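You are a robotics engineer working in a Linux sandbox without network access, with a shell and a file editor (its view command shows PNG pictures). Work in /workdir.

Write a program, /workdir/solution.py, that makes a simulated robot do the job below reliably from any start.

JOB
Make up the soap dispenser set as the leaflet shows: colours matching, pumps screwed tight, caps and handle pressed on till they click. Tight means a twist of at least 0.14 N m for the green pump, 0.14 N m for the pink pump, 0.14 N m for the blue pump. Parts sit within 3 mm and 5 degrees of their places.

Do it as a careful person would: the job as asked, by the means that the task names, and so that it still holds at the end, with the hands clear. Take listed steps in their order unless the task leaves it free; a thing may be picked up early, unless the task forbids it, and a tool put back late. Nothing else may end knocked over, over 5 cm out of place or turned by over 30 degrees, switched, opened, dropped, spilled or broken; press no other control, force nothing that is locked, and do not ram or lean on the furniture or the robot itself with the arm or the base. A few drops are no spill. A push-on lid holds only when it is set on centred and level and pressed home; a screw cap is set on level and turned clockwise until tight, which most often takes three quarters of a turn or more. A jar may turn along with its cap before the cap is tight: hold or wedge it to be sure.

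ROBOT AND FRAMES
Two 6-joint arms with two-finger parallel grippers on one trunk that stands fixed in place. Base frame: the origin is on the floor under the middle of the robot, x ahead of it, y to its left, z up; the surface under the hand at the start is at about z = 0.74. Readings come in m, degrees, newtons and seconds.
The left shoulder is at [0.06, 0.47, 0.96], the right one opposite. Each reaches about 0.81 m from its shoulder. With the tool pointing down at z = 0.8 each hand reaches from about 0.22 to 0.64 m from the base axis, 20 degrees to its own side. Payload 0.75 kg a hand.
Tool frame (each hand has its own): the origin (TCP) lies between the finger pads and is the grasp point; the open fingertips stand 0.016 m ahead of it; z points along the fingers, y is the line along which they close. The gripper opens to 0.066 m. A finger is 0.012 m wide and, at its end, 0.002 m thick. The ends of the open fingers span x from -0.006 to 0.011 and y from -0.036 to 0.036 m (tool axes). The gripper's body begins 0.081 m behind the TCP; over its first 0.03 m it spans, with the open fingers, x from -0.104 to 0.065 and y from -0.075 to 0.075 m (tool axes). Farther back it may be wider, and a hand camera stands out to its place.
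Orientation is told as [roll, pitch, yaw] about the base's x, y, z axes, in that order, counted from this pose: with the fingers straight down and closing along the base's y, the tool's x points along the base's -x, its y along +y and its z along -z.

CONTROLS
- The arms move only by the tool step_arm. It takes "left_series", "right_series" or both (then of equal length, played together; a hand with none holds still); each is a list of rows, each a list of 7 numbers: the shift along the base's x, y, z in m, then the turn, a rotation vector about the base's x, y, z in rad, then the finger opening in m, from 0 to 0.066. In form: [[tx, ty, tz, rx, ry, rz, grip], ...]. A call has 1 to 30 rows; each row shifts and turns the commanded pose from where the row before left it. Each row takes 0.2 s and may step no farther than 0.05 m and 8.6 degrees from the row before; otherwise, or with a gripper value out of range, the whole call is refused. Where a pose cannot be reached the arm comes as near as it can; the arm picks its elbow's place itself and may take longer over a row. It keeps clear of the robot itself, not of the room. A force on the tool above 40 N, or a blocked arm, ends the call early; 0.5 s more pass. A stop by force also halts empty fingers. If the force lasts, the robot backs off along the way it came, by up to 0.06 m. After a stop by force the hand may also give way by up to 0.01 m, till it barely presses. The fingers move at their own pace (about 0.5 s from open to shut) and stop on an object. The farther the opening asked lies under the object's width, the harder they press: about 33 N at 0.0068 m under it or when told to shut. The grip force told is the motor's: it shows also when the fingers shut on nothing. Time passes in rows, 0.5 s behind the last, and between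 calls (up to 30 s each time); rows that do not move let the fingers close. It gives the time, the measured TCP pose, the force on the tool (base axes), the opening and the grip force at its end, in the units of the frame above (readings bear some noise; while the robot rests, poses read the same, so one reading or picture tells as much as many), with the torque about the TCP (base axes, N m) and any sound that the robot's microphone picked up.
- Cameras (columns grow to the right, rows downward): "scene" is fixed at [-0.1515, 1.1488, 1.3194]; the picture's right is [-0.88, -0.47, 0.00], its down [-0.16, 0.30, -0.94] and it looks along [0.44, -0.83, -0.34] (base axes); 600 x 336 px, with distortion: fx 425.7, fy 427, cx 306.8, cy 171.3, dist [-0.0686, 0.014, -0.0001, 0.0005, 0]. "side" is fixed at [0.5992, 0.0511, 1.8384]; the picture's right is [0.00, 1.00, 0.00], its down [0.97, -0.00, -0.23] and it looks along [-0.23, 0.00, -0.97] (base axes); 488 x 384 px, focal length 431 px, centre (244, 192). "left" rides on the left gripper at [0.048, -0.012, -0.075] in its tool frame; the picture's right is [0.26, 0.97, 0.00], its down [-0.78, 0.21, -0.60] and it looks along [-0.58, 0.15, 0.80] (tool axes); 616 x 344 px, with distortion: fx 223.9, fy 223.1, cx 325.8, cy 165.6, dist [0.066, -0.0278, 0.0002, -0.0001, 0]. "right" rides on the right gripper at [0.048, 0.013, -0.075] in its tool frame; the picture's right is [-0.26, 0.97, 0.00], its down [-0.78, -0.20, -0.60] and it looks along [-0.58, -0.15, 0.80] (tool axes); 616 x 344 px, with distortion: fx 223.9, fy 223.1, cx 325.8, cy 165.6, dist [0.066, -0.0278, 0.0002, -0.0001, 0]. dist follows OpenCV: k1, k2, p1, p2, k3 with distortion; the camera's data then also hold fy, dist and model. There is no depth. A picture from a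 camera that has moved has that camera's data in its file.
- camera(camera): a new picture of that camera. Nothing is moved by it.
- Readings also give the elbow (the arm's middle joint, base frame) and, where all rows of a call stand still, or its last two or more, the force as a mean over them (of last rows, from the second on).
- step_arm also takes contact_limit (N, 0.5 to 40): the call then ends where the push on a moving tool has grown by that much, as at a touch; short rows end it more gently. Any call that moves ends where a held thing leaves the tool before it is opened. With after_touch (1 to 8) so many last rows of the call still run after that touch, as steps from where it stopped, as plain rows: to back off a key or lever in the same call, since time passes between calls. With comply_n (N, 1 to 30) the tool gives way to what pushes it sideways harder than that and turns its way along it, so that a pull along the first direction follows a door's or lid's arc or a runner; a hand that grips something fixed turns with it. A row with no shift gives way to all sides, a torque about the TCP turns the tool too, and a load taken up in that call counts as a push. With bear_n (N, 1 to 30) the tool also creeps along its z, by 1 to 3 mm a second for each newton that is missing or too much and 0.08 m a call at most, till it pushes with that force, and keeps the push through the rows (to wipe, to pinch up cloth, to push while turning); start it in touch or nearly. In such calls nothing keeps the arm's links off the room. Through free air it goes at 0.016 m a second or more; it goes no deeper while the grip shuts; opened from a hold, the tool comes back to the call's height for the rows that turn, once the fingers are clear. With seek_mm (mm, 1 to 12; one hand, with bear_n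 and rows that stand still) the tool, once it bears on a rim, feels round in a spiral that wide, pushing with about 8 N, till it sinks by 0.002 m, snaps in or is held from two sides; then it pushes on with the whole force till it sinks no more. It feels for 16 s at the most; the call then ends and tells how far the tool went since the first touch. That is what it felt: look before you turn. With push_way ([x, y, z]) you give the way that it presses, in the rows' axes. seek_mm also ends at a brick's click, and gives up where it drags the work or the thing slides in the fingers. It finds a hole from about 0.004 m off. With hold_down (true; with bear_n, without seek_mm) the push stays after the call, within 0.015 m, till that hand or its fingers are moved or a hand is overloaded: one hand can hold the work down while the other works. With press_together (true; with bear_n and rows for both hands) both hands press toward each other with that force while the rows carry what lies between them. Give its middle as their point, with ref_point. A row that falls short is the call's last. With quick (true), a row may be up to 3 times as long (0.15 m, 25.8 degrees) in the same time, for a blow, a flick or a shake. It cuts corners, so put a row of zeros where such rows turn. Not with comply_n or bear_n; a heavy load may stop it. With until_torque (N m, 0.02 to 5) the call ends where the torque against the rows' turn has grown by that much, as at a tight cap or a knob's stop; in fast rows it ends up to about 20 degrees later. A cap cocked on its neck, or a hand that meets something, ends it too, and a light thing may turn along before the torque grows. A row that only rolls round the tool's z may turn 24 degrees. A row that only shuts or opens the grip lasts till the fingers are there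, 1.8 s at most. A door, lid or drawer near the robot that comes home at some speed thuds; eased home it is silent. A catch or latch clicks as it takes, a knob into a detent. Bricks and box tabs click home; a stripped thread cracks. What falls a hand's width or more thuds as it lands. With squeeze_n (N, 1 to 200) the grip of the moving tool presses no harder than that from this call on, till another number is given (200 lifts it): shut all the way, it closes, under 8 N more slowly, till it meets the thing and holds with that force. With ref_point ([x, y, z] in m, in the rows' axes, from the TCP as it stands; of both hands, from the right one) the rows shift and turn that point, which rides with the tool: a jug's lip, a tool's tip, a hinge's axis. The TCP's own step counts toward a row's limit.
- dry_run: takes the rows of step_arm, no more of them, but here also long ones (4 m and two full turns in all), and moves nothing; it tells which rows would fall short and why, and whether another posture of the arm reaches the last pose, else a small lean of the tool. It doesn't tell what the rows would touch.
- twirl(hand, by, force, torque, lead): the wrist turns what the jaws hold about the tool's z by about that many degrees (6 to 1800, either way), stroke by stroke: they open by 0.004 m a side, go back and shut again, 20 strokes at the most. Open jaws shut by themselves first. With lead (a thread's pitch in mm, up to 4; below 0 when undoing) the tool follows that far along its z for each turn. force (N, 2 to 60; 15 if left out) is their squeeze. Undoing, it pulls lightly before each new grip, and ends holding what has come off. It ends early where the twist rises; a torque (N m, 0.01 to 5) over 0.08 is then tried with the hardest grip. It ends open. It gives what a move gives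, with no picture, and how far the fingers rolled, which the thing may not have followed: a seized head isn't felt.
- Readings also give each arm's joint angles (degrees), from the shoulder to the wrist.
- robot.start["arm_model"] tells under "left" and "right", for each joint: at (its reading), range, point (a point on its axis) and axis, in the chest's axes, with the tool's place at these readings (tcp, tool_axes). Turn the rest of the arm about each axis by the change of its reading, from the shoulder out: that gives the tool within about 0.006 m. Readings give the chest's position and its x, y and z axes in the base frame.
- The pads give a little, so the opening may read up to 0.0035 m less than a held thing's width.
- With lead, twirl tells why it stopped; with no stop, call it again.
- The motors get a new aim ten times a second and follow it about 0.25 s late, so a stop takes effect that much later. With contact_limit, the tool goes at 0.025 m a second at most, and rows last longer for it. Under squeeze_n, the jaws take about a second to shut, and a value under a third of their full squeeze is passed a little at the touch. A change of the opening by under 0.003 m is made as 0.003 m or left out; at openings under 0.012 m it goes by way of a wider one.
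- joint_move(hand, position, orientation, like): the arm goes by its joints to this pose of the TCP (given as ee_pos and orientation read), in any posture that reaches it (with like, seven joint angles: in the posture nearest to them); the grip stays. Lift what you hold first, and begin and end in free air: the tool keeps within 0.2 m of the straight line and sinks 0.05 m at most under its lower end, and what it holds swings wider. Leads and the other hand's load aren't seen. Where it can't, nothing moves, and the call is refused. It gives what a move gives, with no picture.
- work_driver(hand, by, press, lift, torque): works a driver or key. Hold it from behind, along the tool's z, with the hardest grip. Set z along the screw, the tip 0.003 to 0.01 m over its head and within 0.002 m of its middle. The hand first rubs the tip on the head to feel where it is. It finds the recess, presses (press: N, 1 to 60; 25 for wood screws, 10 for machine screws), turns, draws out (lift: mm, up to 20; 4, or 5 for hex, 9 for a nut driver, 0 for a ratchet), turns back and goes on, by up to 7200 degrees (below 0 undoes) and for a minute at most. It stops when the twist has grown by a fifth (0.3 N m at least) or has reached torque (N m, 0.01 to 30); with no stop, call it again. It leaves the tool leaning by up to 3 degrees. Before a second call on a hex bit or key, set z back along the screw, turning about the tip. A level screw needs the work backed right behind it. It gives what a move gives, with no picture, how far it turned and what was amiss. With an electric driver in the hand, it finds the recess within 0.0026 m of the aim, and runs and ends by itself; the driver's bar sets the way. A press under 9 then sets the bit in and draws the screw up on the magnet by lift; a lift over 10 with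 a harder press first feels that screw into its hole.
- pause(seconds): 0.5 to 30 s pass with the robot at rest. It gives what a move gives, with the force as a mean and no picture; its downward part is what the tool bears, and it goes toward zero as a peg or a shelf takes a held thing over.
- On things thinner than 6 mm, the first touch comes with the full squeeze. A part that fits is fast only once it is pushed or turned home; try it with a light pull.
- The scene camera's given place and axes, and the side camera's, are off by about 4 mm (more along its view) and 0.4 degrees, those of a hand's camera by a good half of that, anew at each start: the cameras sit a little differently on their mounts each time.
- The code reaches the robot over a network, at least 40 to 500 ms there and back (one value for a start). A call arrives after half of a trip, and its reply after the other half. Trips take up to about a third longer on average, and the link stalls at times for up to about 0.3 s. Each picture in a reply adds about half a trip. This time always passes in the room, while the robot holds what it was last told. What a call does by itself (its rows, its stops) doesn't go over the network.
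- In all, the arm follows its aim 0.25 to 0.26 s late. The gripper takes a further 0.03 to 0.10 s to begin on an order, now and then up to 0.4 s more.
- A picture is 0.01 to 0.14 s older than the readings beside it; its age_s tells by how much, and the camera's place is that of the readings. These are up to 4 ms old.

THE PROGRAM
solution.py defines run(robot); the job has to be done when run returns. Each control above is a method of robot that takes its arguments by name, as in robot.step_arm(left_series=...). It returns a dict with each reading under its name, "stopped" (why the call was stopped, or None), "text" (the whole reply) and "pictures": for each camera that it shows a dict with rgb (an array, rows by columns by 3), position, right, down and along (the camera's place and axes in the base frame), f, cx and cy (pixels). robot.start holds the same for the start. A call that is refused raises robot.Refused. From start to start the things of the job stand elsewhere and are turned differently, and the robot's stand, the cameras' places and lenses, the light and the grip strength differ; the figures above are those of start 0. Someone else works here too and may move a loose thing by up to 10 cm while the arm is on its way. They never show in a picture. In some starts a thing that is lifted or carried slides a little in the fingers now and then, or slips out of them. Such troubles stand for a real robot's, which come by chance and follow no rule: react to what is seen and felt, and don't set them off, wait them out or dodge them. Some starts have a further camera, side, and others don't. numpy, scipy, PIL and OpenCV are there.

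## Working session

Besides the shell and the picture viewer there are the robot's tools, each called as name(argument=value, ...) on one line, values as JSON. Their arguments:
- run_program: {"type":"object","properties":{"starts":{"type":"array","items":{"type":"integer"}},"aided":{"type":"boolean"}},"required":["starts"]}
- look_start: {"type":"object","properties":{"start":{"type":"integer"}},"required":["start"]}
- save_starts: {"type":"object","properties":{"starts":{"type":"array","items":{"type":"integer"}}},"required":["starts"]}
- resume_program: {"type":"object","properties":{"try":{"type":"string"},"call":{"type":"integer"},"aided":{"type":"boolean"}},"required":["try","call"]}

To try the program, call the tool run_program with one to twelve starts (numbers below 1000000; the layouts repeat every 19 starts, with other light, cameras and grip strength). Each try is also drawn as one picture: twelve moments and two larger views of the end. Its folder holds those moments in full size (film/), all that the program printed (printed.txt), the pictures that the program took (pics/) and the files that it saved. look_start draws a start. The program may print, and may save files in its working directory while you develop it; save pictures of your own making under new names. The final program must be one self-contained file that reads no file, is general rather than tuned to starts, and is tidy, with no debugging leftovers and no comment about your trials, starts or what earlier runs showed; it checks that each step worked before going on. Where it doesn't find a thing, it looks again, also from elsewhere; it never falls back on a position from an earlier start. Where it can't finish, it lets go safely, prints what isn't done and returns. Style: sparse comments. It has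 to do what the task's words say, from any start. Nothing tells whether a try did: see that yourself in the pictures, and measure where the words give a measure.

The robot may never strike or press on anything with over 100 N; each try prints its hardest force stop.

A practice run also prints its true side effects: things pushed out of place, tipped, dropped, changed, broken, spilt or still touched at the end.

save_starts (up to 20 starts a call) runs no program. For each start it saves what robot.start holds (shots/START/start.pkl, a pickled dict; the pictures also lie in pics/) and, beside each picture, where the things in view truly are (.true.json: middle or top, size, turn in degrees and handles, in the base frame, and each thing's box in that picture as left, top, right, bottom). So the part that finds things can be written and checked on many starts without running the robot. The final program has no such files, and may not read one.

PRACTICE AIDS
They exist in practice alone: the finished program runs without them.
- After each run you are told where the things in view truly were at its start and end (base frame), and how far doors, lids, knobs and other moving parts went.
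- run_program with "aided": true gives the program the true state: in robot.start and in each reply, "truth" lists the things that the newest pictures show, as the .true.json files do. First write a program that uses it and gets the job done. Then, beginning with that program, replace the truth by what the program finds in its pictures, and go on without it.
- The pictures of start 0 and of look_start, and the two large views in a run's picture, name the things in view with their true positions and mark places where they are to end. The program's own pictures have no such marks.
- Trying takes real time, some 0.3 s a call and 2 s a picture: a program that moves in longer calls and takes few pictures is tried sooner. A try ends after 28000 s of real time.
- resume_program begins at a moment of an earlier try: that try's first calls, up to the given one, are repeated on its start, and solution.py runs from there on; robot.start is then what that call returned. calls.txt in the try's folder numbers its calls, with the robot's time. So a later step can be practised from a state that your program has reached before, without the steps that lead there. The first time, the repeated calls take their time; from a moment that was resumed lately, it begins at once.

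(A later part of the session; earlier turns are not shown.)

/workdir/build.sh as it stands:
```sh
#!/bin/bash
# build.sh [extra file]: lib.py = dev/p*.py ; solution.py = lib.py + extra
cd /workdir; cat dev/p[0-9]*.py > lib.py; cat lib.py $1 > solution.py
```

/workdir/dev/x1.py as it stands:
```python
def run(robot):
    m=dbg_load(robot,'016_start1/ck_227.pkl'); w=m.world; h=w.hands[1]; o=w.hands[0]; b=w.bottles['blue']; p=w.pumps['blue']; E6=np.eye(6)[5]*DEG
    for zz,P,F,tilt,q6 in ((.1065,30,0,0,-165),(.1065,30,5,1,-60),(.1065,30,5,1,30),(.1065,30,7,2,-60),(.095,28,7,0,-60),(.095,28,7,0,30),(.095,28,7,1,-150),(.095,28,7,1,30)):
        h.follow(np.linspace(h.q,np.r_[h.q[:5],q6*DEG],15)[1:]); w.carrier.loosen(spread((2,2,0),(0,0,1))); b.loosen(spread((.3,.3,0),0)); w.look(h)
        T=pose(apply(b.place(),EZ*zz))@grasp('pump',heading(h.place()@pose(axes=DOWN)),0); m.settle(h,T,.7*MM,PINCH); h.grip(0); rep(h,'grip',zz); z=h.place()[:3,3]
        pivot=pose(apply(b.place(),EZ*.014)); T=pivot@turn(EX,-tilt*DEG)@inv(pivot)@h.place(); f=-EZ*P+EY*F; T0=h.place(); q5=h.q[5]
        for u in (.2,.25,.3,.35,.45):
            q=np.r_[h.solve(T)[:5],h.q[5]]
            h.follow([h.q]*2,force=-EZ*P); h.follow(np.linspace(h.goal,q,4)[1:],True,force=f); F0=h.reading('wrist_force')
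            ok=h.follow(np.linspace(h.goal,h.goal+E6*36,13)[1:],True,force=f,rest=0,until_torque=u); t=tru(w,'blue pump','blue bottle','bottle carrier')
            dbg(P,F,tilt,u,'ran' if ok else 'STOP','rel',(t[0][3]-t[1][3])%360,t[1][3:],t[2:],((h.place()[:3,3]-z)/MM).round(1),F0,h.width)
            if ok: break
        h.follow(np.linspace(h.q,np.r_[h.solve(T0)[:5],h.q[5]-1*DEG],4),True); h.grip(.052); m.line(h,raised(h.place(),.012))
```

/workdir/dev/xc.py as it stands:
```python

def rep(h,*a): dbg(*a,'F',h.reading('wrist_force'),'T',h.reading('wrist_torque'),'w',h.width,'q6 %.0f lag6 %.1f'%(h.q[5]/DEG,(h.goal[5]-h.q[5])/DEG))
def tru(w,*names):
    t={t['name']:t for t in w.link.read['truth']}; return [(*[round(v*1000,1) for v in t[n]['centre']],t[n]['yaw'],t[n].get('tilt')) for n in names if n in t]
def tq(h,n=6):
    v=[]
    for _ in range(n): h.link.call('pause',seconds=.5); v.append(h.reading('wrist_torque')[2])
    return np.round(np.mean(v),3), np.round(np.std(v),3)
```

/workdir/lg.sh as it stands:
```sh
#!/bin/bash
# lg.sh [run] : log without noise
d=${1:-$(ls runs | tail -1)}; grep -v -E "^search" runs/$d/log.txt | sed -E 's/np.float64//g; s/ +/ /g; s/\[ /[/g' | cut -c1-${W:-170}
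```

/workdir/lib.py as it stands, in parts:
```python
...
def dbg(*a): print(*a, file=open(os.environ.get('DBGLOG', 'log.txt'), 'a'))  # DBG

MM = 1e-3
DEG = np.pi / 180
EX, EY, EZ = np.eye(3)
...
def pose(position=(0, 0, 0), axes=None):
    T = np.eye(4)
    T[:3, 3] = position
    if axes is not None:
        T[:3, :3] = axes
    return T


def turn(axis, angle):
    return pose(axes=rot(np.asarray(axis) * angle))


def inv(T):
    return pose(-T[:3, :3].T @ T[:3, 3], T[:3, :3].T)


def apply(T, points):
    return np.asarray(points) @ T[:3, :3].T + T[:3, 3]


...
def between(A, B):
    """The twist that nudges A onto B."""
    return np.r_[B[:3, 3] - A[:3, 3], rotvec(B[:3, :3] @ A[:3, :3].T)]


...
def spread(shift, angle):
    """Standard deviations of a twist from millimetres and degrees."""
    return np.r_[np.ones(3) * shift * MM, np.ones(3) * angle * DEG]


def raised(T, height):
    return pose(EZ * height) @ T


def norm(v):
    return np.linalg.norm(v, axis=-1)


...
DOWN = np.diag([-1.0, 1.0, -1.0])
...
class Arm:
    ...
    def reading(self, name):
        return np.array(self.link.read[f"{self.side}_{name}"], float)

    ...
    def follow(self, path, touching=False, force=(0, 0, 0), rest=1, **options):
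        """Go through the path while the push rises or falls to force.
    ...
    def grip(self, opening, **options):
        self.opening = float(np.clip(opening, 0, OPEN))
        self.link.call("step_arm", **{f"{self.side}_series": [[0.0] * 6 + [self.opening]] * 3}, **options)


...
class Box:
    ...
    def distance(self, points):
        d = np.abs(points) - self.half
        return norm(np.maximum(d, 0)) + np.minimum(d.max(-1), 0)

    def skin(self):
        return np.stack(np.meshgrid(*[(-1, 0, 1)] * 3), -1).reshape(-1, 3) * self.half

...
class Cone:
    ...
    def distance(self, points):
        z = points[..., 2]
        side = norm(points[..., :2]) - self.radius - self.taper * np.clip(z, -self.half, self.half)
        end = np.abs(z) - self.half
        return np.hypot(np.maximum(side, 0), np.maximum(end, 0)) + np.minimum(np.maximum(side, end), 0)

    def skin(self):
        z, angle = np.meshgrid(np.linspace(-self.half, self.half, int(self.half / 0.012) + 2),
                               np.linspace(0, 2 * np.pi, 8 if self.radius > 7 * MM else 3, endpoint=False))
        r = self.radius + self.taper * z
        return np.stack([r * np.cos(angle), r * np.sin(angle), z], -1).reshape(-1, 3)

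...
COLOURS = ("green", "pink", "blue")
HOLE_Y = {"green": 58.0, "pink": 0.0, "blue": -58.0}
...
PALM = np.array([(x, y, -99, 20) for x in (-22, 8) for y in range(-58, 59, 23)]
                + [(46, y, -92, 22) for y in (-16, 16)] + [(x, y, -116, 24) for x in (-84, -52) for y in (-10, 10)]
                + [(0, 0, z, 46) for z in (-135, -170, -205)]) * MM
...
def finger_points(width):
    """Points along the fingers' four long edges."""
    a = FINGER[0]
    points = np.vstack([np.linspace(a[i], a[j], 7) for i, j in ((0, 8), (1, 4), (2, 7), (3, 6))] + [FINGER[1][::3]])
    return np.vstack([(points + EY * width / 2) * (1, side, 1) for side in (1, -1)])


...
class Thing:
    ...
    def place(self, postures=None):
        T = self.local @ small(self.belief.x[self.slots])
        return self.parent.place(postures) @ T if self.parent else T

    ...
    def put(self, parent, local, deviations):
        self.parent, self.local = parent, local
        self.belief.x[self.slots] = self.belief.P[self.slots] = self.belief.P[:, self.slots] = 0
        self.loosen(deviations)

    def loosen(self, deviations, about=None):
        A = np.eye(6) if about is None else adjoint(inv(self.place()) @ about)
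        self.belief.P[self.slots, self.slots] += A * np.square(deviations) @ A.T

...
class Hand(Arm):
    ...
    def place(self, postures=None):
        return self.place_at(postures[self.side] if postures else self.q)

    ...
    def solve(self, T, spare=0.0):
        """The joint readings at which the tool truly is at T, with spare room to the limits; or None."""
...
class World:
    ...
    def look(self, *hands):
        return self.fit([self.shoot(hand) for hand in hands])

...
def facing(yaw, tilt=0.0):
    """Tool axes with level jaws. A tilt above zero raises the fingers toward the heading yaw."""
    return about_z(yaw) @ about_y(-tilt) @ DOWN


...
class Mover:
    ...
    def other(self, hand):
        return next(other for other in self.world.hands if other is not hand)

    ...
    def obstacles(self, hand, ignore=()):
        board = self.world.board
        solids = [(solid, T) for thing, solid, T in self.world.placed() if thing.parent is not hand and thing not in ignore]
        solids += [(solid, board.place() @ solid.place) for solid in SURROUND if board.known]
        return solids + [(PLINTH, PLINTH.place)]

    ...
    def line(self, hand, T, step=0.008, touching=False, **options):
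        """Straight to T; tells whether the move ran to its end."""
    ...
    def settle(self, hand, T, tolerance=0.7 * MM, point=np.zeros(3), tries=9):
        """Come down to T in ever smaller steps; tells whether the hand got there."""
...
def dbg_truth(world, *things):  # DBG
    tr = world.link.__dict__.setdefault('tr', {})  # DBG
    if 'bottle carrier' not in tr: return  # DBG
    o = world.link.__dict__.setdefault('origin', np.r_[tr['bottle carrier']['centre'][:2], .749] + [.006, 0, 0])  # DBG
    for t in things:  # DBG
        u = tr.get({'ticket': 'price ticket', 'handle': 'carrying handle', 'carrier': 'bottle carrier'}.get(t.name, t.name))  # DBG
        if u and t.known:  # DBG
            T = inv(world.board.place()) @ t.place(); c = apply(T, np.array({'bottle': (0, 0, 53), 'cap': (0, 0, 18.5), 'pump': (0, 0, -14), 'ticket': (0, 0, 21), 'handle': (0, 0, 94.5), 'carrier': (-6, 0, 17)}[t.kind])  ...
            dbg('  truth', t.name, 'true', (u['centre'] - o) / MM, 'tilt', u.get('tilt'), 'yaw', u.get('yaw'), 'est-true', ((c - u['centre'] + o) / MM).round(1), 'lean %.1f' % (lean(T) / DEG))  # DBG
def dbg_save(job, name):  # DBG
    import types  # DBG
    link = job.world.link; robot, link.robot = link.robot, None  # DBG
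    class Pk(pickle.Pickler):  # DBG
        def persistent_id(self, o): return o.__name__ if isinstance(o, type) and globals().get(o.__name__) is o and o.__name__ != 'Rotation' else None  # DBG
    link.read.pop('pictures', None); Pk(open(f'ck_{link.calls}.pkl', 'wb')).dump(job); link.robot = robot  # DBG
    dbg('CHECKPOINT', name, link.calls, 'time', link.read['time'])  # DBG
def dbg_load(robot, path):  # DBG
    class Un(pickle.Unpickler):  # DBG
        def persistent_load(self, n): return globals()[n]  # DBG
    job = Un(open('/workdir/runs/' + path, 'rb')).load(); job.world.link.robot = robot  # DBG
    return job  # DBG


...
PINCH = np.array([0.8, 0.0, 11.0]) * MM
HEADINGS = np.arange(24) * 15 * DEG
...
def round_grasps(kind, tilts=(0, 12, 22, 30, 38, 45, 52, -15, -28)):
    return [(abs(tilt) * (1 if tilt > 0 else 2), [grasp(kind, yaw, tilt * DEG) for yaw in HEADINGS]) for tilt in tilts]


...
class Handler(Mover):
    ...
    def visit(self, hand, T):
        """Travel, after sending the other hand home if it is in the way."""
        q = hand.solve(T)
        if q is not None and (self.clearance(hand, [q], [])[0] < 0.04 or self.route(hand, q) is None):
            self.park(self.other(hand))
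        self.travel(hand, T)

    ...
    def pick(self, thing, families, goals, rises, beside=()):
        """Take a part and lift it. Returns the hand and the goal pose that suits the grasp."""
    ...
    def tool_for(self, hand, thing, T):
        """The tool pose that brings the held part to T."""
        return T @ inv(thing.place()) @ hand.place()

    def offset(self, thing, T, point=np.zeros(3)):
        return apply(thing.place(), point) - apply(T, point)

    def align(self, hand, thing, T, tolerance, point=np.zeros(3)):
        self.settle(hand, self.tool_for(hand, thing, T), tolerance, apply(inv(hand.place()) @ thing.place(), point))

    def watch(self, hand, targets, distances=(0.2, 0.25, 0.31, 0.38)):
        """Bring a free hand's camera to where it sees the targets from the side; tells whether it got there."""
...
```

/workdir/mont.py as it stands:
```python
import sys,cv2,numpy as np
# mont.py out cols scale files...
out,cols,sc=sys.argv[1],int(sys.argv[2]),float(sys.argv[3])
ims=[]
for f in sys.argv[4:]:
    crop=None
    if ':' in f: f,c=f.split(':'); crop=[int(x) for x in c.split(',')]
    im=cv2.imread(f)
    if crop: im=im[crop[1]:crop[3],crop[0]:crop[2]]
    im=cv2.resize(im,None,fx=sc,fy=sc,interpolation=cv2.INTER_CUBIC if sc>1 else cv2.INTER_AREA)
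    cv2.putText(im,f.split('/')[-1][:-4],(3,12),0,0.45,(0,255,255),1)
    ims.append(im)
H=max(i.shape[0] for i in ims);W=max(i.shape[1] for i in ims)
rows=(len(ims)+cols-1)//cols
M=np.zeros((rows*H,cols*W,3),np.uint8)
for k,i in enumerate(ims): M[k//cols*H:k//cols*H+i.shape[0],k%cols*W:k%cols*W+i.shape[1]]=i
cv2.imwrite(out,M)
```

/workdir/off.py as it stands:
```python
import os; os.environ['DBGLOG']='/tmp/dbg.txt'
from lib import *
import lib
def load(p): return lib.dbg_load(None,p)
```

```bash
cd /workdir
ls runs/002_start7 runs/003_start2 runs/004_start13 pics | head -80
```

```text
pics:

runs/002_start7:
pics

runs/003_start2:
calls.txt
film
film.png
p001.pkl
p002.pkl
p003.pkl
p004.pkl
p005.pkl
p006.pkl
p007.pkl
p008.pkl
p009.pkl
p010.pkl
p011.pkl
p012.pkl
p013.pkl
p014.pkl
pics
printed.txt
solution.py

runs/004_start13:
calls.txt
film
film.png
p001.pkl
p002.pkl
p003.pkl
p004.pkl
p005.pkl
p006.pkl
p007.pkl
p008.pkl
p009.pkl
p010.pkl
p011.pkl
p012.pkl
p013.pkl
p014.pkl
p015.pkl
p016.pkl
p017.pkl
p018.pkl
p019.pkl
pics
printed.txt
solution.py
```

```bash
cd /workdir && ls runs/003_start2/pics runs/004_start13/pics | grep png | tr '\n' ' '; python3 mont.py m1.png 5 0.45 runs/004_start13/pics/*.png
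```

```text
000_left.png 000_right.png 000_scene.png 000_side.png 007_right.png 009_right.png 012_right.png 014_right.png 016_right.png 019_right.png 021_right.png 023_right.png 026_right.png 028_right.png 030_right.png 034_right.png 036_right.png 040_right.png 000_left.png 000_right.png 000_scene.png 000_side.png 005_left.png 007_left.png 009_left.png 012_left.png 016_left.png 019_left.png 021_left.png 024_left.png 026_left.png 029_left.png 033_left.png 035_left.png 039_left.png 046_right.png 049_right.png 051_right.png 053_right.png 058_right.png 060_right.png 
```

View /workdir/m1.png

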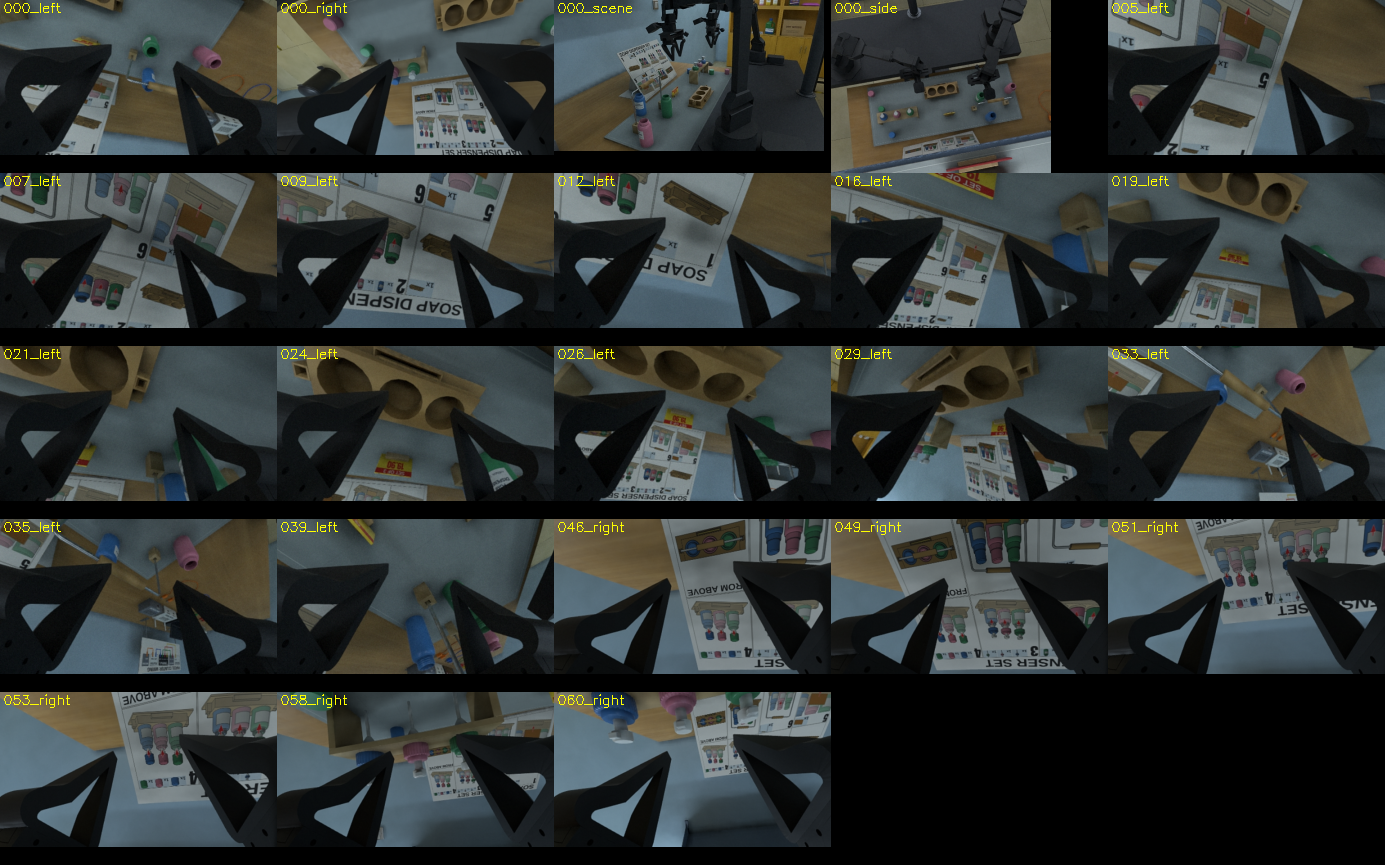

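```bash
cd /workdir && python3 -c "
import cv2,numpy as np
ims=[cv2.imread('runs/004_start13/pics/'+n)[::-1,::-1] for n in ('007_left.png','049_right.png','051_right.png','005_left.png')]
ims=[cv2.resize(np.clip(i*2.0,0,255).astype('uint8'),None,fx=1.3,fy=1.3,interpolation=cv2.INTER_CUBIC) for i in ims]
cv2.imwrite('m1.png',np.vstack([np.hstack(ims[:2]),np.hstack(ims[2:])]))"
```

```text
(no output)
```

View /workdir/m1.png

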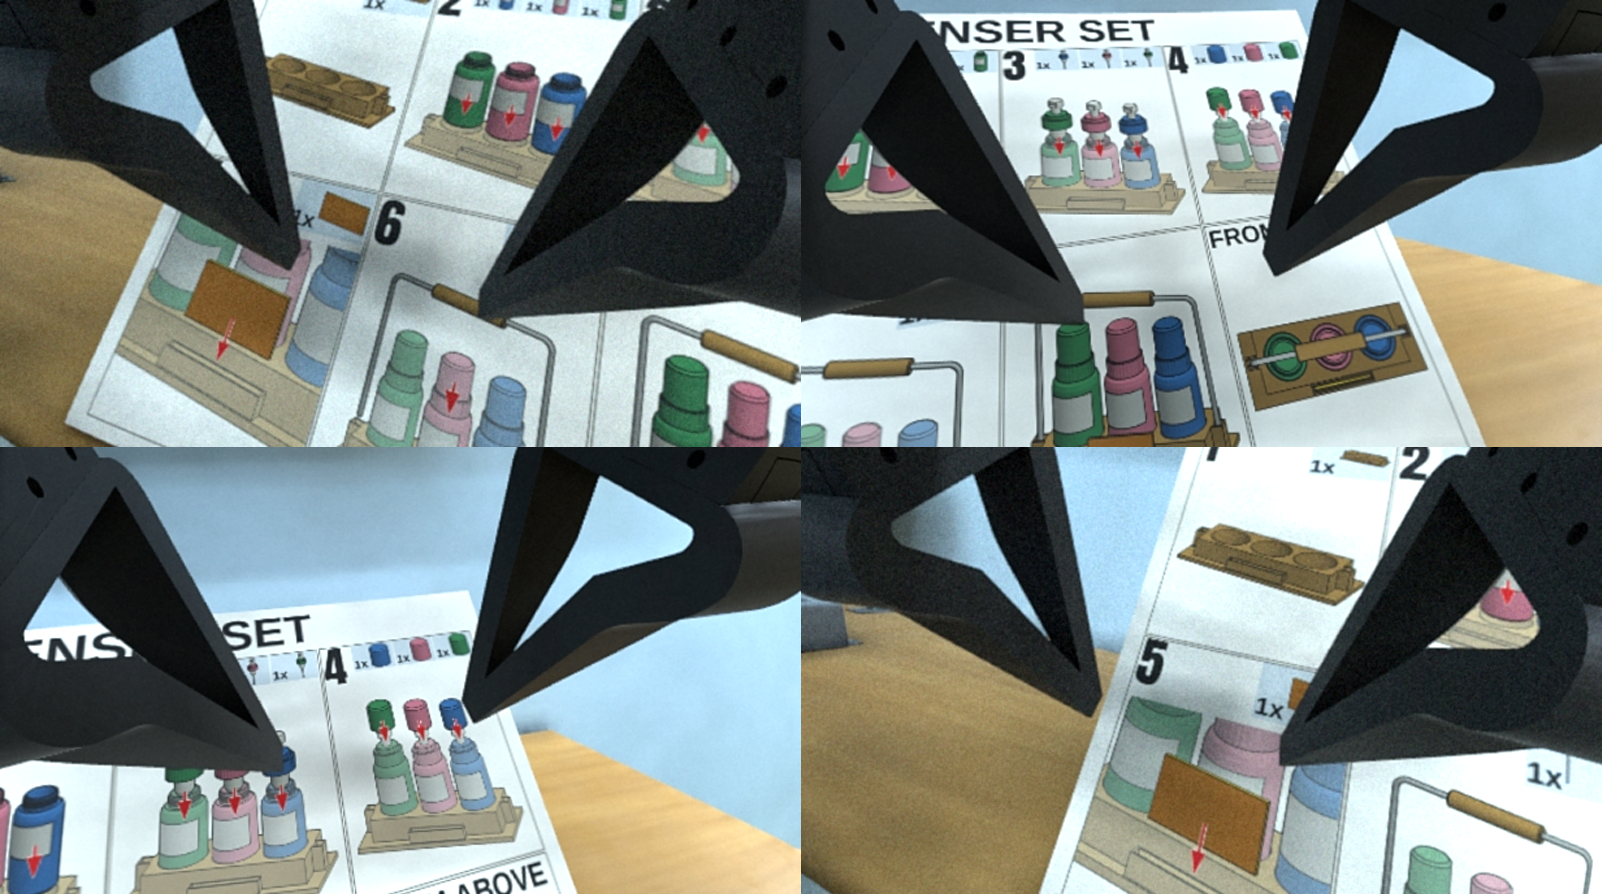

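```bash
cd /workdir && cat runs/012_start1/solution.py | tail -22; echo ------; tail -22 runs/013_start1/solution.py; ls runs/012_start1/*.pkl; W=150 ./lg.sh 012_start1 | sed -n 1,200p | grep -v settle | tail -42
```

```text
                self.travel(hand, T)
                return True
        return False

def run(robot):
    w=World(Link(robot)); m=Handler(w); m.survey(); dbg_truth(w,*w.things[1:]); dbg_save(m,'survey')
    for c in COLOURS:
        b=w.bottles[c]; seat=pose(np.array([0,HOLE_Y[c],6])*MM)
        h,goal=m.pick(b,round_grasps('bottle'),[w.carrier.place()@seat@turn(EZ,a) for a in HEADINGS],(.04,.05))
        rel=inv(w.carrier.place())@goal
        w.look(h); dbg_truth(w,b)
        m.visit(h,m.tool_for(h,b,raised(goal,.045))); m.align(h,b,raised(goal,.036),2*MM)
        b.loosen(spread(.3,.5),h.place()@pose(PINCH)); w.look(h); dbg_truth(w,b); dbg('off',m.offset(b,w.carrier.place()@rel)/MM)
        o=m.other(h)
        if m.watch(o,apply(goal,b.skin[:16]+EZ*.04)): w.look(o); dbg_truth(w,b); dbg('off',m.offset(b,w.carrier.place()@rel)/MM)
        goal=w.carrier.place()@rel; dbg_save(m,'hover')
        m.align(h,b,raised(goal,.032),.5*MM)
        for z in(.028,.024,.02,.01,0):
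            m.line(h,m.tool_for(h,b,raised(goal,z)),.002,touching=z<.026); off=m.offset(b,goal); dbg('down',z,off/MM,h.reading('wrist_force'))
            if off[2]>z+.007: break
        w.look(h); dbg_truth(w,b,w.carrier)
        h.grip(.046); m.line(h,raised(h.place(),.04)); b.put(w.carrier,rel,spread(.4,.5)); w.look(h); dbg_truth(w,b,w.carrier); dbg_save(m,c)
------

def rep(h,*a): dbg(*a,'F',h.reading('wrist_force'),'T',h.reading('wrist_torque'),'w',h.width,'q6 %.1f lag6 %.1f'%(h.q[5]/DEG,(h.goal[5]-h.q[5])/DEG))
def run(robot):
    m=dbg_load(robot,'012_start1/ck_116.pkl'); w=m.world
    for c in ['blue']:
        b=w.bottles[c]; p=w.pumps[c]; seat=pose(EZ*.092)
        h,goal=m.pick(p,round_grasps('pump'),[b.place()@seat@turn(EZ,a) for a in HEADINGS],(.09,.105))
        rel=inv(b.place())@goal; tip=EZ*-.077
        w.look(h); dbg_truth(w,p)
        m.visit(h,m.tool_for(h,p,raised(goal,.11)))
        p.loosen(spread(.3,.5),h.place()@pose(PINCH)); w.look(h); dbg_truth(w,p); dbg('off',m.offset(p,b.place()@rel,tip)/MM)
        o=m.other(h)
        if m.watch(o,apply(goal,p.skin[:16]+EZ*.06)): w.look(o); dbg_truth(w,p); dbg('off',m.offset(p,b.place()@rel,tip)/MM)
        goal=b.place()@rel; dbg_save(m,'hover')
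        m.align(h,p,raised(goal,.095),2*MM,tip)
        m.align(h,p,raised(goal,.045),1*MM)
        w.look(h,o); dbg_truth(w,p); goal=b.place()@rel
        m.align(h,p,raised(goal,.018),.7*MM)
        for z in(.014,.010,.006,.002,-.002,-.006):
            m.line(h,m.tool_for(h,p,raised(goal,z)),.002,touching=z<.014); off=m.offset(p,goal); rep(h,'down',z,off/MM)
            if off[2]>z+.007: break
        w.look(h,o); dbg_truth(w,p,b); dbg_save(m,'seated')
runs/012_start1/ck_116.pkl
runs/012_start1/ck_15.pkl
runs/012_start1/ck_34.pkl
runs/012_start1/ck_51.pkl
runs/012_start1/ck_65.pkl
runs/012_start1/ck_79.pkl
runs/012_start1/ck_99.pkl
runs/012_start1/trace.pkl
off [-0.04 -0.54 37.06]
CHECKPOINT hover 65 time 151.5
down 0.028 [-1.91 0.86 27.24] [-1.9 3.2 1.4]
down 0.024 [-1.31 0.3 23.34] [-1.2 0.9 1.5]
down 0.02 [-1.65 0.45 19.84] [0.9 -1.9 1. ]
down 0.01 [-0.99 -0.35 9.88] [0.2 -0.5 2.1]
down 0 [-1.16 -0.14 0.4 ] [0.2 -0.5 4.4]
fit 76 ['l'] boar:87/111 carr:57/67 tick:24/33 grbo:39/121 pibo:95/118 grpu:42/56 pipu:14/21 grca:16/17 blca:30/30
 truth pink bottle true [0. -1. 59.] tilt 0 yaw 8.0 est-true [-1.1 0.6 0.4] lean 0.3
 truth carrier true [-6. 0. 17.] tilt 0 yaw -90.0 est-true [-0. -0. 0.] lean 0.0
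fit 79 ['l'] boar:106/124 carr:70/71 tick:24/32 grbo:28/39 pibo:110/121 grpu:39/51 pipu:34/40 blpu:11/23 grca:34/37 blca:32/32
 truth pink bottle true [0. 0. 59.] tilt 0 yaw 9.0 est-true [-0.7 -0.2 0.2] lean 0.3
 truth carrier true [-6. 0. 17.] tilt 0 yaw -90.0 est-true [-0. -0. 0.] lean 0.0
CHECKPOINT pink 79 time 171.5
plan blue bottle 34 left tilt 30 [-21. 7. 128. -17. 17. 28.] [-65. 53. 45. 5. 52. -6.]
travel left 3 39 [439.21 320.71 901.34] [-2.1 1.34 -4.87 0.14 0.5 0.48]
fit 82 ['l'] boar:40/48 carr:6/7 hand:96/115 blbo:84/133
gripped blue bottle 0.0323 33.0 [0.33 0.83 0.1 0.08 0. 0.26]
fit 90 ['l'] boar:46/58 carr:5/7 tick:1/5 hand:51/64 blbo:81/122
 truth blue bottle true [76. 393. 93.] tilt 0 yaw 153.0 est-true [-0.3 0.9 -1. ] lean 0.6
travel right 1 35 [300. -500. 1100.] [-2.06 2. 1.61 0.14 -0.26 0.39]
travel left 3 54 [362.67 -129.1 912.53] [0.01 -2.26 3.01 -0.52 -0.01 0.27]
fit 97 ['l'] boar:67/94 carr:1/8 tick:26/29 pibo:18/41 blbo:62/114 grpu:52/59 pipu:38/47 blpu:2/9 grca:45/46
 truth blue bottle true [2. -59. 96.] tilt 1 yaw 123.0 est-true [-1.1 1.5 -0.3] lean 0.8
off [1.18 1.08 36.68]
travel right 1 27 [377.61 -264.56 886.9 ] [1.27 -1.35 -0.79 -0.19 0.12 -0.14]
fit 99 ['r'] boar:136/178 carr:81/88 tick:7/11 hand:52/67 blbo:79/79 grpu:72/105
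 truth blue bottle true [2. -60. 96.] tilt 1 yaw 123.0 est-true [-1. 1.3 -0.3] lean 0.7
off [1.75 -0.65 36.66]
CHECKPOINT hover 99 time 227.9
down 0.028 [-0.27 2.07 24.28] [-6.2 11.9 -0.4]
down 0.024 [0.01 2.54 18.33] [-4.3 6. -0.1]
down 0.02 [0.23 2.7 14.22] [-3.4 6.2 0.8]
down 0.01 [0.54 1.21 9.09] [0. -1.2 1.4]
down 0 [0.96 0.79 -0.42] [-2.9 3. 4. ]
fit 113 ['l'] boar:66/91 carr:10/12 tick:20/20 pibo:64/123 blbo:59/103 grpu:43/61 pipu:24/36 grca:54/54
 truth blue bottle true [2. -59. 59.] tilt 0 yaw 123.0 est-true [-1.1 1.1 -0.3] lean 0.7
 truth carrier true [-5. 0. 17.] tilt 0 yaw -90.0 est-true [-1. -0.1 0. ] lean 0.0
fit 116 ['l'] boar:106/134 tick:25/26 pibo:11/17 blbo:107/112 grpu:40/56 pipu:17/29 blpu:2/5 grca:42/43 blca:7/7
 truth blue bottle true [2. -59. 59.] tilt 0 yaw 123.0 est-true [-1.2 0.7 0.2] lean 0.7
 truth carrier true [-5. 0. 17.] tilt 0 yaw -90.0 est-true [-1. -0.1 0. ] lean 0.0
CHECKPOINT blue 116 time 251.6
```

```bash
cd /workdir && cat > t15.py <<'EOF'
from off import *
m=load('016_start1/ck_227.pkl'); w=m.world
for c in COLOURS:
    w.bottles[c].put(w.carrier,pose(np.array([0,HOLE_Y[c],6])*MM),spread(0,0)); w.pumps[c].put(w.bottles[c],pose(EZ*.0927),spread(0,0)); w.caps[c].put(w.pumps[c],pose(EZ*.0168),spread(0,0))
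h=w.hands[0]; obs=m.obstacles(h,[w.ticket])
def room(T,width):
    pts=np.vstack([np.c_[apply(T,finger_points(width)),np.zeros(len(finger_points(width)))],np.c_[apply(T,PALM[:,:3]),PALM[:,3]]])
    d=np.array([(s.distance((pts[:,:3]-S[:3,3])@S[:3,:3])-pts[:,3]) for s,S in obs]).min(0); n=len(finger_points(width)); return d[:n].min(),d[n:].min()
for side in (-45,-30,0,20,30,40,50,60,70):
  for y in (0,20,29):
    G=pose((0,y*MM,.040),facing(-90*DEG,side*DEG))@pose(-PINCH)
    print(side,y,[tuple((np.array(room(w.carrier.place()@pose((-.0378,0,.016))@turn(EY,-f*DEG)@pose((0,0,-.004))@G,.003))/MM).round().astype(int).tolist()) for f in (4,6,8,10,12,15)])
EOF
python3 t15.py
```

```text
-45 0 [(-7, -20), (-5, -22), (-2, -23), (0, -23), (2, -22), (6, -18)]
-45 20 [(-5, -26), (-4, -29), (-3, -28), (-2, -27), (1, -26), (4, -23)]
-45 29 [(-3, -22), (-1, -24), (1, -25), (2, -26), (5, -28), (8, -27)]
-30 0 [(-5, -19), (-2, -20), (1, -21), (4, -21), (8, -20), (12, -16)]
-30 20 [(-1, -27), (3, -29), (6, -27), (9, -26), (11, -25), (14, -23)]
-30 29 [(0, -22), (2, -24), (4, -25), (7, -25), (9, -24), (13, -19)]
0 0 [(3, -8), (5, -7), (8, -4), (10, -3), (12, -2), (15, 0)]
0 20 [(0, -8), (3, -7), (6, -4), (9, -3), (12, -2), (15, 0)]
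0 29 [(-4, -8), (-1, -7), (2, -4), (6, -3), (9, -2), (14, 0)]
20 0 [(0, -16), (3, -14), (5, -13), (7, -12), (9, -10), (13, -7)]
20 20 [(-4, -18), (-1, -15), (1, -13), (4, -12), (6, -11), (9, -9)]
20 29 [(-4, -15), (-2, -14), (0, -13), (3, -12), (5, -10), (9, -6)]
30 0 [(-4, -24), (-1, -21), (0, -21), (0, -21), (2, -20), (6, -18)]
30 20 [(-5, -12), (-3, -14), (-1, -15), (0, -14), (3, -12), (6, -9)]
30 29 [(-4, -12), (-2, -10), (0, -7), (3, -6), (5, -5), (8, -3)]
40 0 [(-10, -20), (-8, -18), (-6, -19), (-4, -19), (-1, -19), (2, -16)]
40 20 [(-6, -16), (-4, -16), (-2, -15), (1, -14), (3, -12), (6, -8)]
40 29 [(-3, -10), (-1, -11), (1, -10), (3, -9), (5, -7), (8, -3)]
50 0 [(-12, -22), (-10, -24), (-8, -23), (-6, -22), (-4, -20), (-1, -19)]
50 20 [(-5, -5), (-4, -6), (-2, -6), (0, -6), (2, -5), (4, -3)]
50 29 [(-2, 4), (-1, 3), (1, 3), (3, 3), (4, 4), (7, 5)]
60 0 [(-12, -10), (-11, -11), (-9, -12), (-7, -12), (-6, -11), (-3, -10)]
60 20 [(-5, 9), (-4, 9), (-3, 8), (-1, 8), (0, 8), (3, 9)]
60 29 [(-2, 18), (-1, 18), (1, 17), (2, 17), (3, 17), (5, 18)]
70 0 [(-13, -1), (-12, -2), (-10, -2), (-9, -2), (-8, -2), (-6, -1)]
70 20 [(-6, 12), (-5, 13), (-4, 13), (-2, 14), (-1, 15), (1, 16)]
70 29 [(-3, 20), (-1, 20), (0, 20), (1, 20), (2, 19), (4, 18)]
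```

```bash
cd /workdir && cat > dev/p9z_steps.py <<'EOF'


# ---------------------------------------------------------------- the job

FLOOR, PUMP_SEAT, COLLAR, THREAD = 6 * MM, 92.7 * MM, 16.8 * MM, 5.5 * MM
SLOT_X, POCKET_TOP, BLOCK_TOP = -37.8 * MM, 20 * MM, 34 * MM
ROLL = np.eye(6)[5]


class Job(Handler):

    def seat(self, thing):
        """What a part sits on in the finished set, and where."""
        world = self.world
        if thing.kind == "pump":
            return world.bottles[thing.colour], pose(EZ * PUMP_SEAT)
        if thing.kind == "cap":
            return world.pumps[thing.colour], pose(EZ * COLLAR)
        return world.carrier, pose((SLOT_X * (thing is world.ticket), HOLE_Y.get(thing.colour, 0) * MM, FLOOR))

    def stir(self):
        """The carrier stands loose, and the bottles have play in it."""
        carrier = self.world.carrier
        carrier.loosen(spread((2, 2, 0), (0, 0, 0.8)))
        for bottle in self.world.bottles.values():
            if bottle.parent is carrier:
                bottle.put(*self.seat(bottle), spread((0.25, 0.25, 0.1), (0.2, 0.2, 0)))

    def push(self, hand, newtons):
        return hand.follow([hand.q] * 4, force=-EZ * newtons)

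    def relax(self, hand):
        hand.follow([hand.q] * 3, True)

    def release(self, hand, thing, rise, gap=7 * MM):
        self.relax(hand)
        hand.grip(hand.width + gap)
        self.line(hand, raised(hand.place(), rise))

    def bring(self, thing, families, poses, lift, hover, targets):
        """Carry a part to above one of these poses, given in its seat's frame, and measure it there."""
        world, (parent, seat) = self.world, self.seat(thing)
        hand, goal = self.pick(thing, families, [parent.place() @ seat @ T for T in poses], (lift, hover))
        local = min((seat @ T for T in poses), key=lambda T: norm(between(parent.place() @ T, goal)))
        self.visit(hand, self.tool_for(hand, thing, raised(parent.place() @ local, hover + 8 * MM)))
        thing.loosen(spread(1, 2), hand.place() @ pose(PINCH))
        self.stir()
        world.look(hand)
        dbg_truth(world, thing)  # DBG
        self.align(hand, thing, raised(parent.place() @ local, hover + 3 * MM), 2 * MM, targets.mean(0))
        if self.watch(self.other(hand), apply(thing.place(), targets)):
            world.look(*world.hands)
        dbg_truth(world, thing, world.carrier)  # DBG
        return hand, local

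    def lower(self, hand, thing, T, touching=False, point=np.zeros(3)):
        """Bring the held part down toward T; tells how far above it stays."""
        self.line(hand, self.tool_for(hand, thing, T), 2.5 * MM, touching)
        dbg('lower', thing.name, self.offset(thing, T, point) / MM, hand.reading('wrist_force'))  # DBG
        return self.offset(thing, T, point)[2]

    def fit_bottle(self, bottle):
        carrier, entry = self.world.carrier, BLOCK_TOP - FLOOR
        hand, local = self.bring(bottle, round_grasps("bottle"), [turn(EZ, a) for a in HEADINGS], 0.04, entry + 5 * MM, bottle.skin[:16])
        goal = carrier.place() @ local
        self.align(hand, bottle, raised(goal, entry + 4 * MM), 0.8 * MM)
        self.lower(hand, bottle, raised(goal, entry - 10 * MM))
        self.lower(hand, bottle, raised(goal, -MM), True)
        self.release(hand, bottle, 0.03)
        bottle.put(*self.seat(bottle), spread(0.3, 0.3))

    def fit_pump(self, pump):
        world, tip = self.world, EZ * -77 * MM
        bottle, seat = self.seat(pump)
        hand, local = self.bring(pump, round_grasps("pump"), [turn(EZ, a) for a in HEADINGS], 0.09, 0.097, pump.skin[:16] + tip / 2)
        self.align(hand, pump, raised(bottle.place() @ local, 0.095), 3 * MM, tip)
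        self.align(hand, pump, raised(bottle.place() @ local, 0.035), 1.5 * MM)
        pump.loosen(spread(0.3, 0.5), hand.place() @ pose(PINCH))
        world.look(*world.hands)
        goal = bottle.place() @ local
        self.align(hand, pump, raised(goal, 0.017), 0.7 * MM)
        self.lower(hand, pump, raised(goal, -MM))
        self.release(hand, pump, 0.055, 12 * MM)
        pump.put(bottle, raised(seat, THREAD), spread((0.3, 0.3, 1.5), (0.5, 0.5, 0)))

    def spin(self, hand, angle, touching=False, step=8 * DEG, **options):
        start = hand.goal if touching else hand.q
        return hand.follow(np.linspace(start, start + ROLL * angle, int(abs(angle) / step) + 2)[1:], touching, **options)

    def boss_pose(self, hand, pump, roll, height=0.0):
        """Upright, with the fingertips on the collar and the last joint at roll; None if out of reach."""
        T = pose(pump.place()[:3, 3] + EZ * (COLLAR + 6.5 * MM + height), DOWN) @ pose(-PINCH * EZ)
        for yaw in (0, 1):
            q = hand.solve(T @ turn(EZ, yaw))
            if q is not None:
                return T @ turn(EZ, yaw + roll - q[5]) @ pose(-PINCH * EX)
        return None

    def take_boss(self, hand, pump, roll):
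        self.spin(hand, roll - hand.q[5])
        self.stir()
        pump.loosen(spread((0, 0, 2), 0))
        self.world.look(hand)
        self.settle(hand, self.boss_pose(hand, pump, roll), 0.8 * MM, PINCH, 6)
        hand.grip(0)
        dbg('boss', hand.width, 'pump z', (inv(pump.parent.place()) @ pump.place())[2, 3] / MM)  # DBG

    def screw(self, pump):
        world, bottle = self.world, pump.parent
        hand = min(world.hands, key=lambda hand: norm(hand.chain.shoulder - pump.place()[:3, 3]))
        hand.opening = 0.046
        self.visit(hand, self.boss_pose(hand, pump, -165 * DEG, 0.045))
        self.line(hand, self.boss_pose(hand, pump, -165 * DEG, 0.012))
        for stroke in (330, 330, 130):
            self.take_boss(hand, pump, -165 * DEG)
            self.push(hand, 16)
            dbg('contact', (apply(hand.place(), PINCH) - bottle.place()[:3, 3]) / MM, hand.reading('wrist_force'), tru(world, pump.name, bottle.name))  # DBG
            self.spin(hand, stroke * DEG, True, force=-EZ * 16)
            dbg('contact', (apply(hand.place(), PINCH) - bottle.place()[:3, 3]) / MM, hand.reading('wrist_force'), tru(world, pump.name, bottle.name))  # DBG
            if stroke > 200:
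                self.release(hand, pump, 0.01, 12 * MM)
        upright, along = hand.place(), world.carrier.place()[:3, 1] * -hand.sign
        pivot = pose(apply(bottle.place(), EZ * 14 * MM))
        leaning = hand.solve(pivot @ turn(np.cross(EZ, along), 2 * DEG) @ inv(pivot) @ upright)
        for _ in range(4):
            self.push(hand, 28)
            force = 7 * along - 28 * EZ
            hand.follow(np.linspace(hand.goal, np.r_[leaning[:5], hand.goal[5]], 4)[1:], True, force=force)
            ran = self.spin(hand, 36 * DEG, True, 3 * DEG, force=force, rest=0, until_torque=0.26)
            dbg('wedge', ran, tru(world, pump.name, bottle.name, 'bottle carrier'))  # DBG
        hand.follow(np.linspace(hand.q, np.r_[hand.solve(upright)[:5], hand.q[5]], 4), True)
        self.release(hand, pump, 0.045, 12 * MM)
        pump.put(*self.seat(pump), spread((0.1, 0.1, 0.5), (0.1, 0.1, 0)))

    def fit_cap(self, cap):
        world = self.world
        pump, seat = self.seat(cap)
        hand, local = self.bring(cap, round_grasps("cap"), [turn(EZ, a) for a in HEADINGS], 0.04, 0.038, cap.skin[:8])
        goal = pump.place() @ local
        self.align(hand, cap, raised(goal, 0.037), 0.8 * MM)
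        self.lower(hand, cap, raised(goal, 0.022))
        self.lower(hand, cap, raised(goal, 0.01), True)
        self.lower(hand, cap, raised(goal, 0.0), True)
        for newtons in (8, 14, 20, 26, 32):
            self.push(hand, newtons)
            dbg('push', newtons, self.offset(cap, goal) / MM, hand.reading('wrist_force'), tru(world, cap.name, pump.name))  # DBG
        self.release(hand, cap, 0.03)
        cap.put(pump, seat, spread((0.1, 0.1, 1), (0.1, 0.1, 0)))
EOF
cat > dev/x1.py <<'EOF'
def run(robot):
    t0=time.time()
    m=dbg_load(robot,'012_start1/ck_116.pkl'); m.__class__=Job; w=m.world
    for c in COLOURS:
        m.fit_pump(w.pumps[c]); m.screw(w.pumps[c]); dbg_save(m,c); dbg('real',time.time()-t0,time.process_time())
    for c in COLOURS:
        m.fit_cap(w.caps[c]); dbg_save(m,c); dbg('real',time.time()-t0,time.process_time())
EOF
./build.sh "dev/xc.py dev/x1.py"
```

```text
(no output)
```

resume_program(try="012_start1", call=116, aided=true)

```text
start 1: the program ran to its end; ended at 1017 s after 354 calls; force stops 0; side effects: none; picture: runs/023_start1/film.png
truly, at the start (base frame, m): green bottle middle [0.492, 0.031, 0.802], turned 68.0 degrees; pink bottle middle [0.32, 0.145, 0.802], turned 23.0 degrees; blue bottle middle [0.435, 0.323, 0.802], turned 153.0 degrees; price ticket middle [0.51, -0.05, 0.77], turned -90.0 degrees; green pump middle [0.47, -0.27, 0.823], turned -90.0 degrees; green cap middle [0.301, -0.262, 0.767], turned 100.0 degrees; pink pump middle [0.47, -0.345, 0.823], turned -90.0 degrees; pink cap middle [0.378, -0.448, 0.767], turned 143.0 degrees; blue pump middle [0.47, -0.42, 0.823], turned -90.0 degrees; blue cap middle [0.572, -0.27, 0.767], turned -100.0 degrees; carrying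 handle middle [0.505, 0.2, 0.843], turned -90.0 degrees; bottle carrier middle [0.354, -0.07, 0.766], turned -90.0 degrees; pump board middle [0.435, -0.07, 0.788], turned -90.0 degrees
truly, at the end (base frame, m): green bottle middle [0.36, -0.006, 0.808], turned -106.0 degrees; pink bottle middle [0.36, -0.064, 0.808], turned -116.0 degrees; blue bottle middle [0.361, -0.122, 0.808], turned 11.0 degrees; price ticket middle [0.51, -0.049, 0.77], turned -90.0 degrees; green pump middle [0.36, -0.006, 0.834], turned 126.0 degrees; green cap middle [0.36, -0.006, 0.884], turned 110.0 degrees; pink pump middle [0.36, -0.064, 0.834], turned -169.0 degrees; pink cap middle [0.36, -0.064, 0.884], turned -165.0 degrees; blue pump middle [0.361, -0.122, 0.834], turned -170.0 degrees; blue cap middle [0.361, -0.122, 0.884], turned -88.0 degrees; carrying handle middle [0.505, 0.201, 0.843], turned -90.0 degrees; bottle carrier middle [0.354, -0.064, 0.766], turned -90.0 degrees; pump board middle [0.435, -0.069, 0.788], turned -90.0 degrees; leaflet middle [0.776, -0.167, 0.873], turned -91.0 degrees
```

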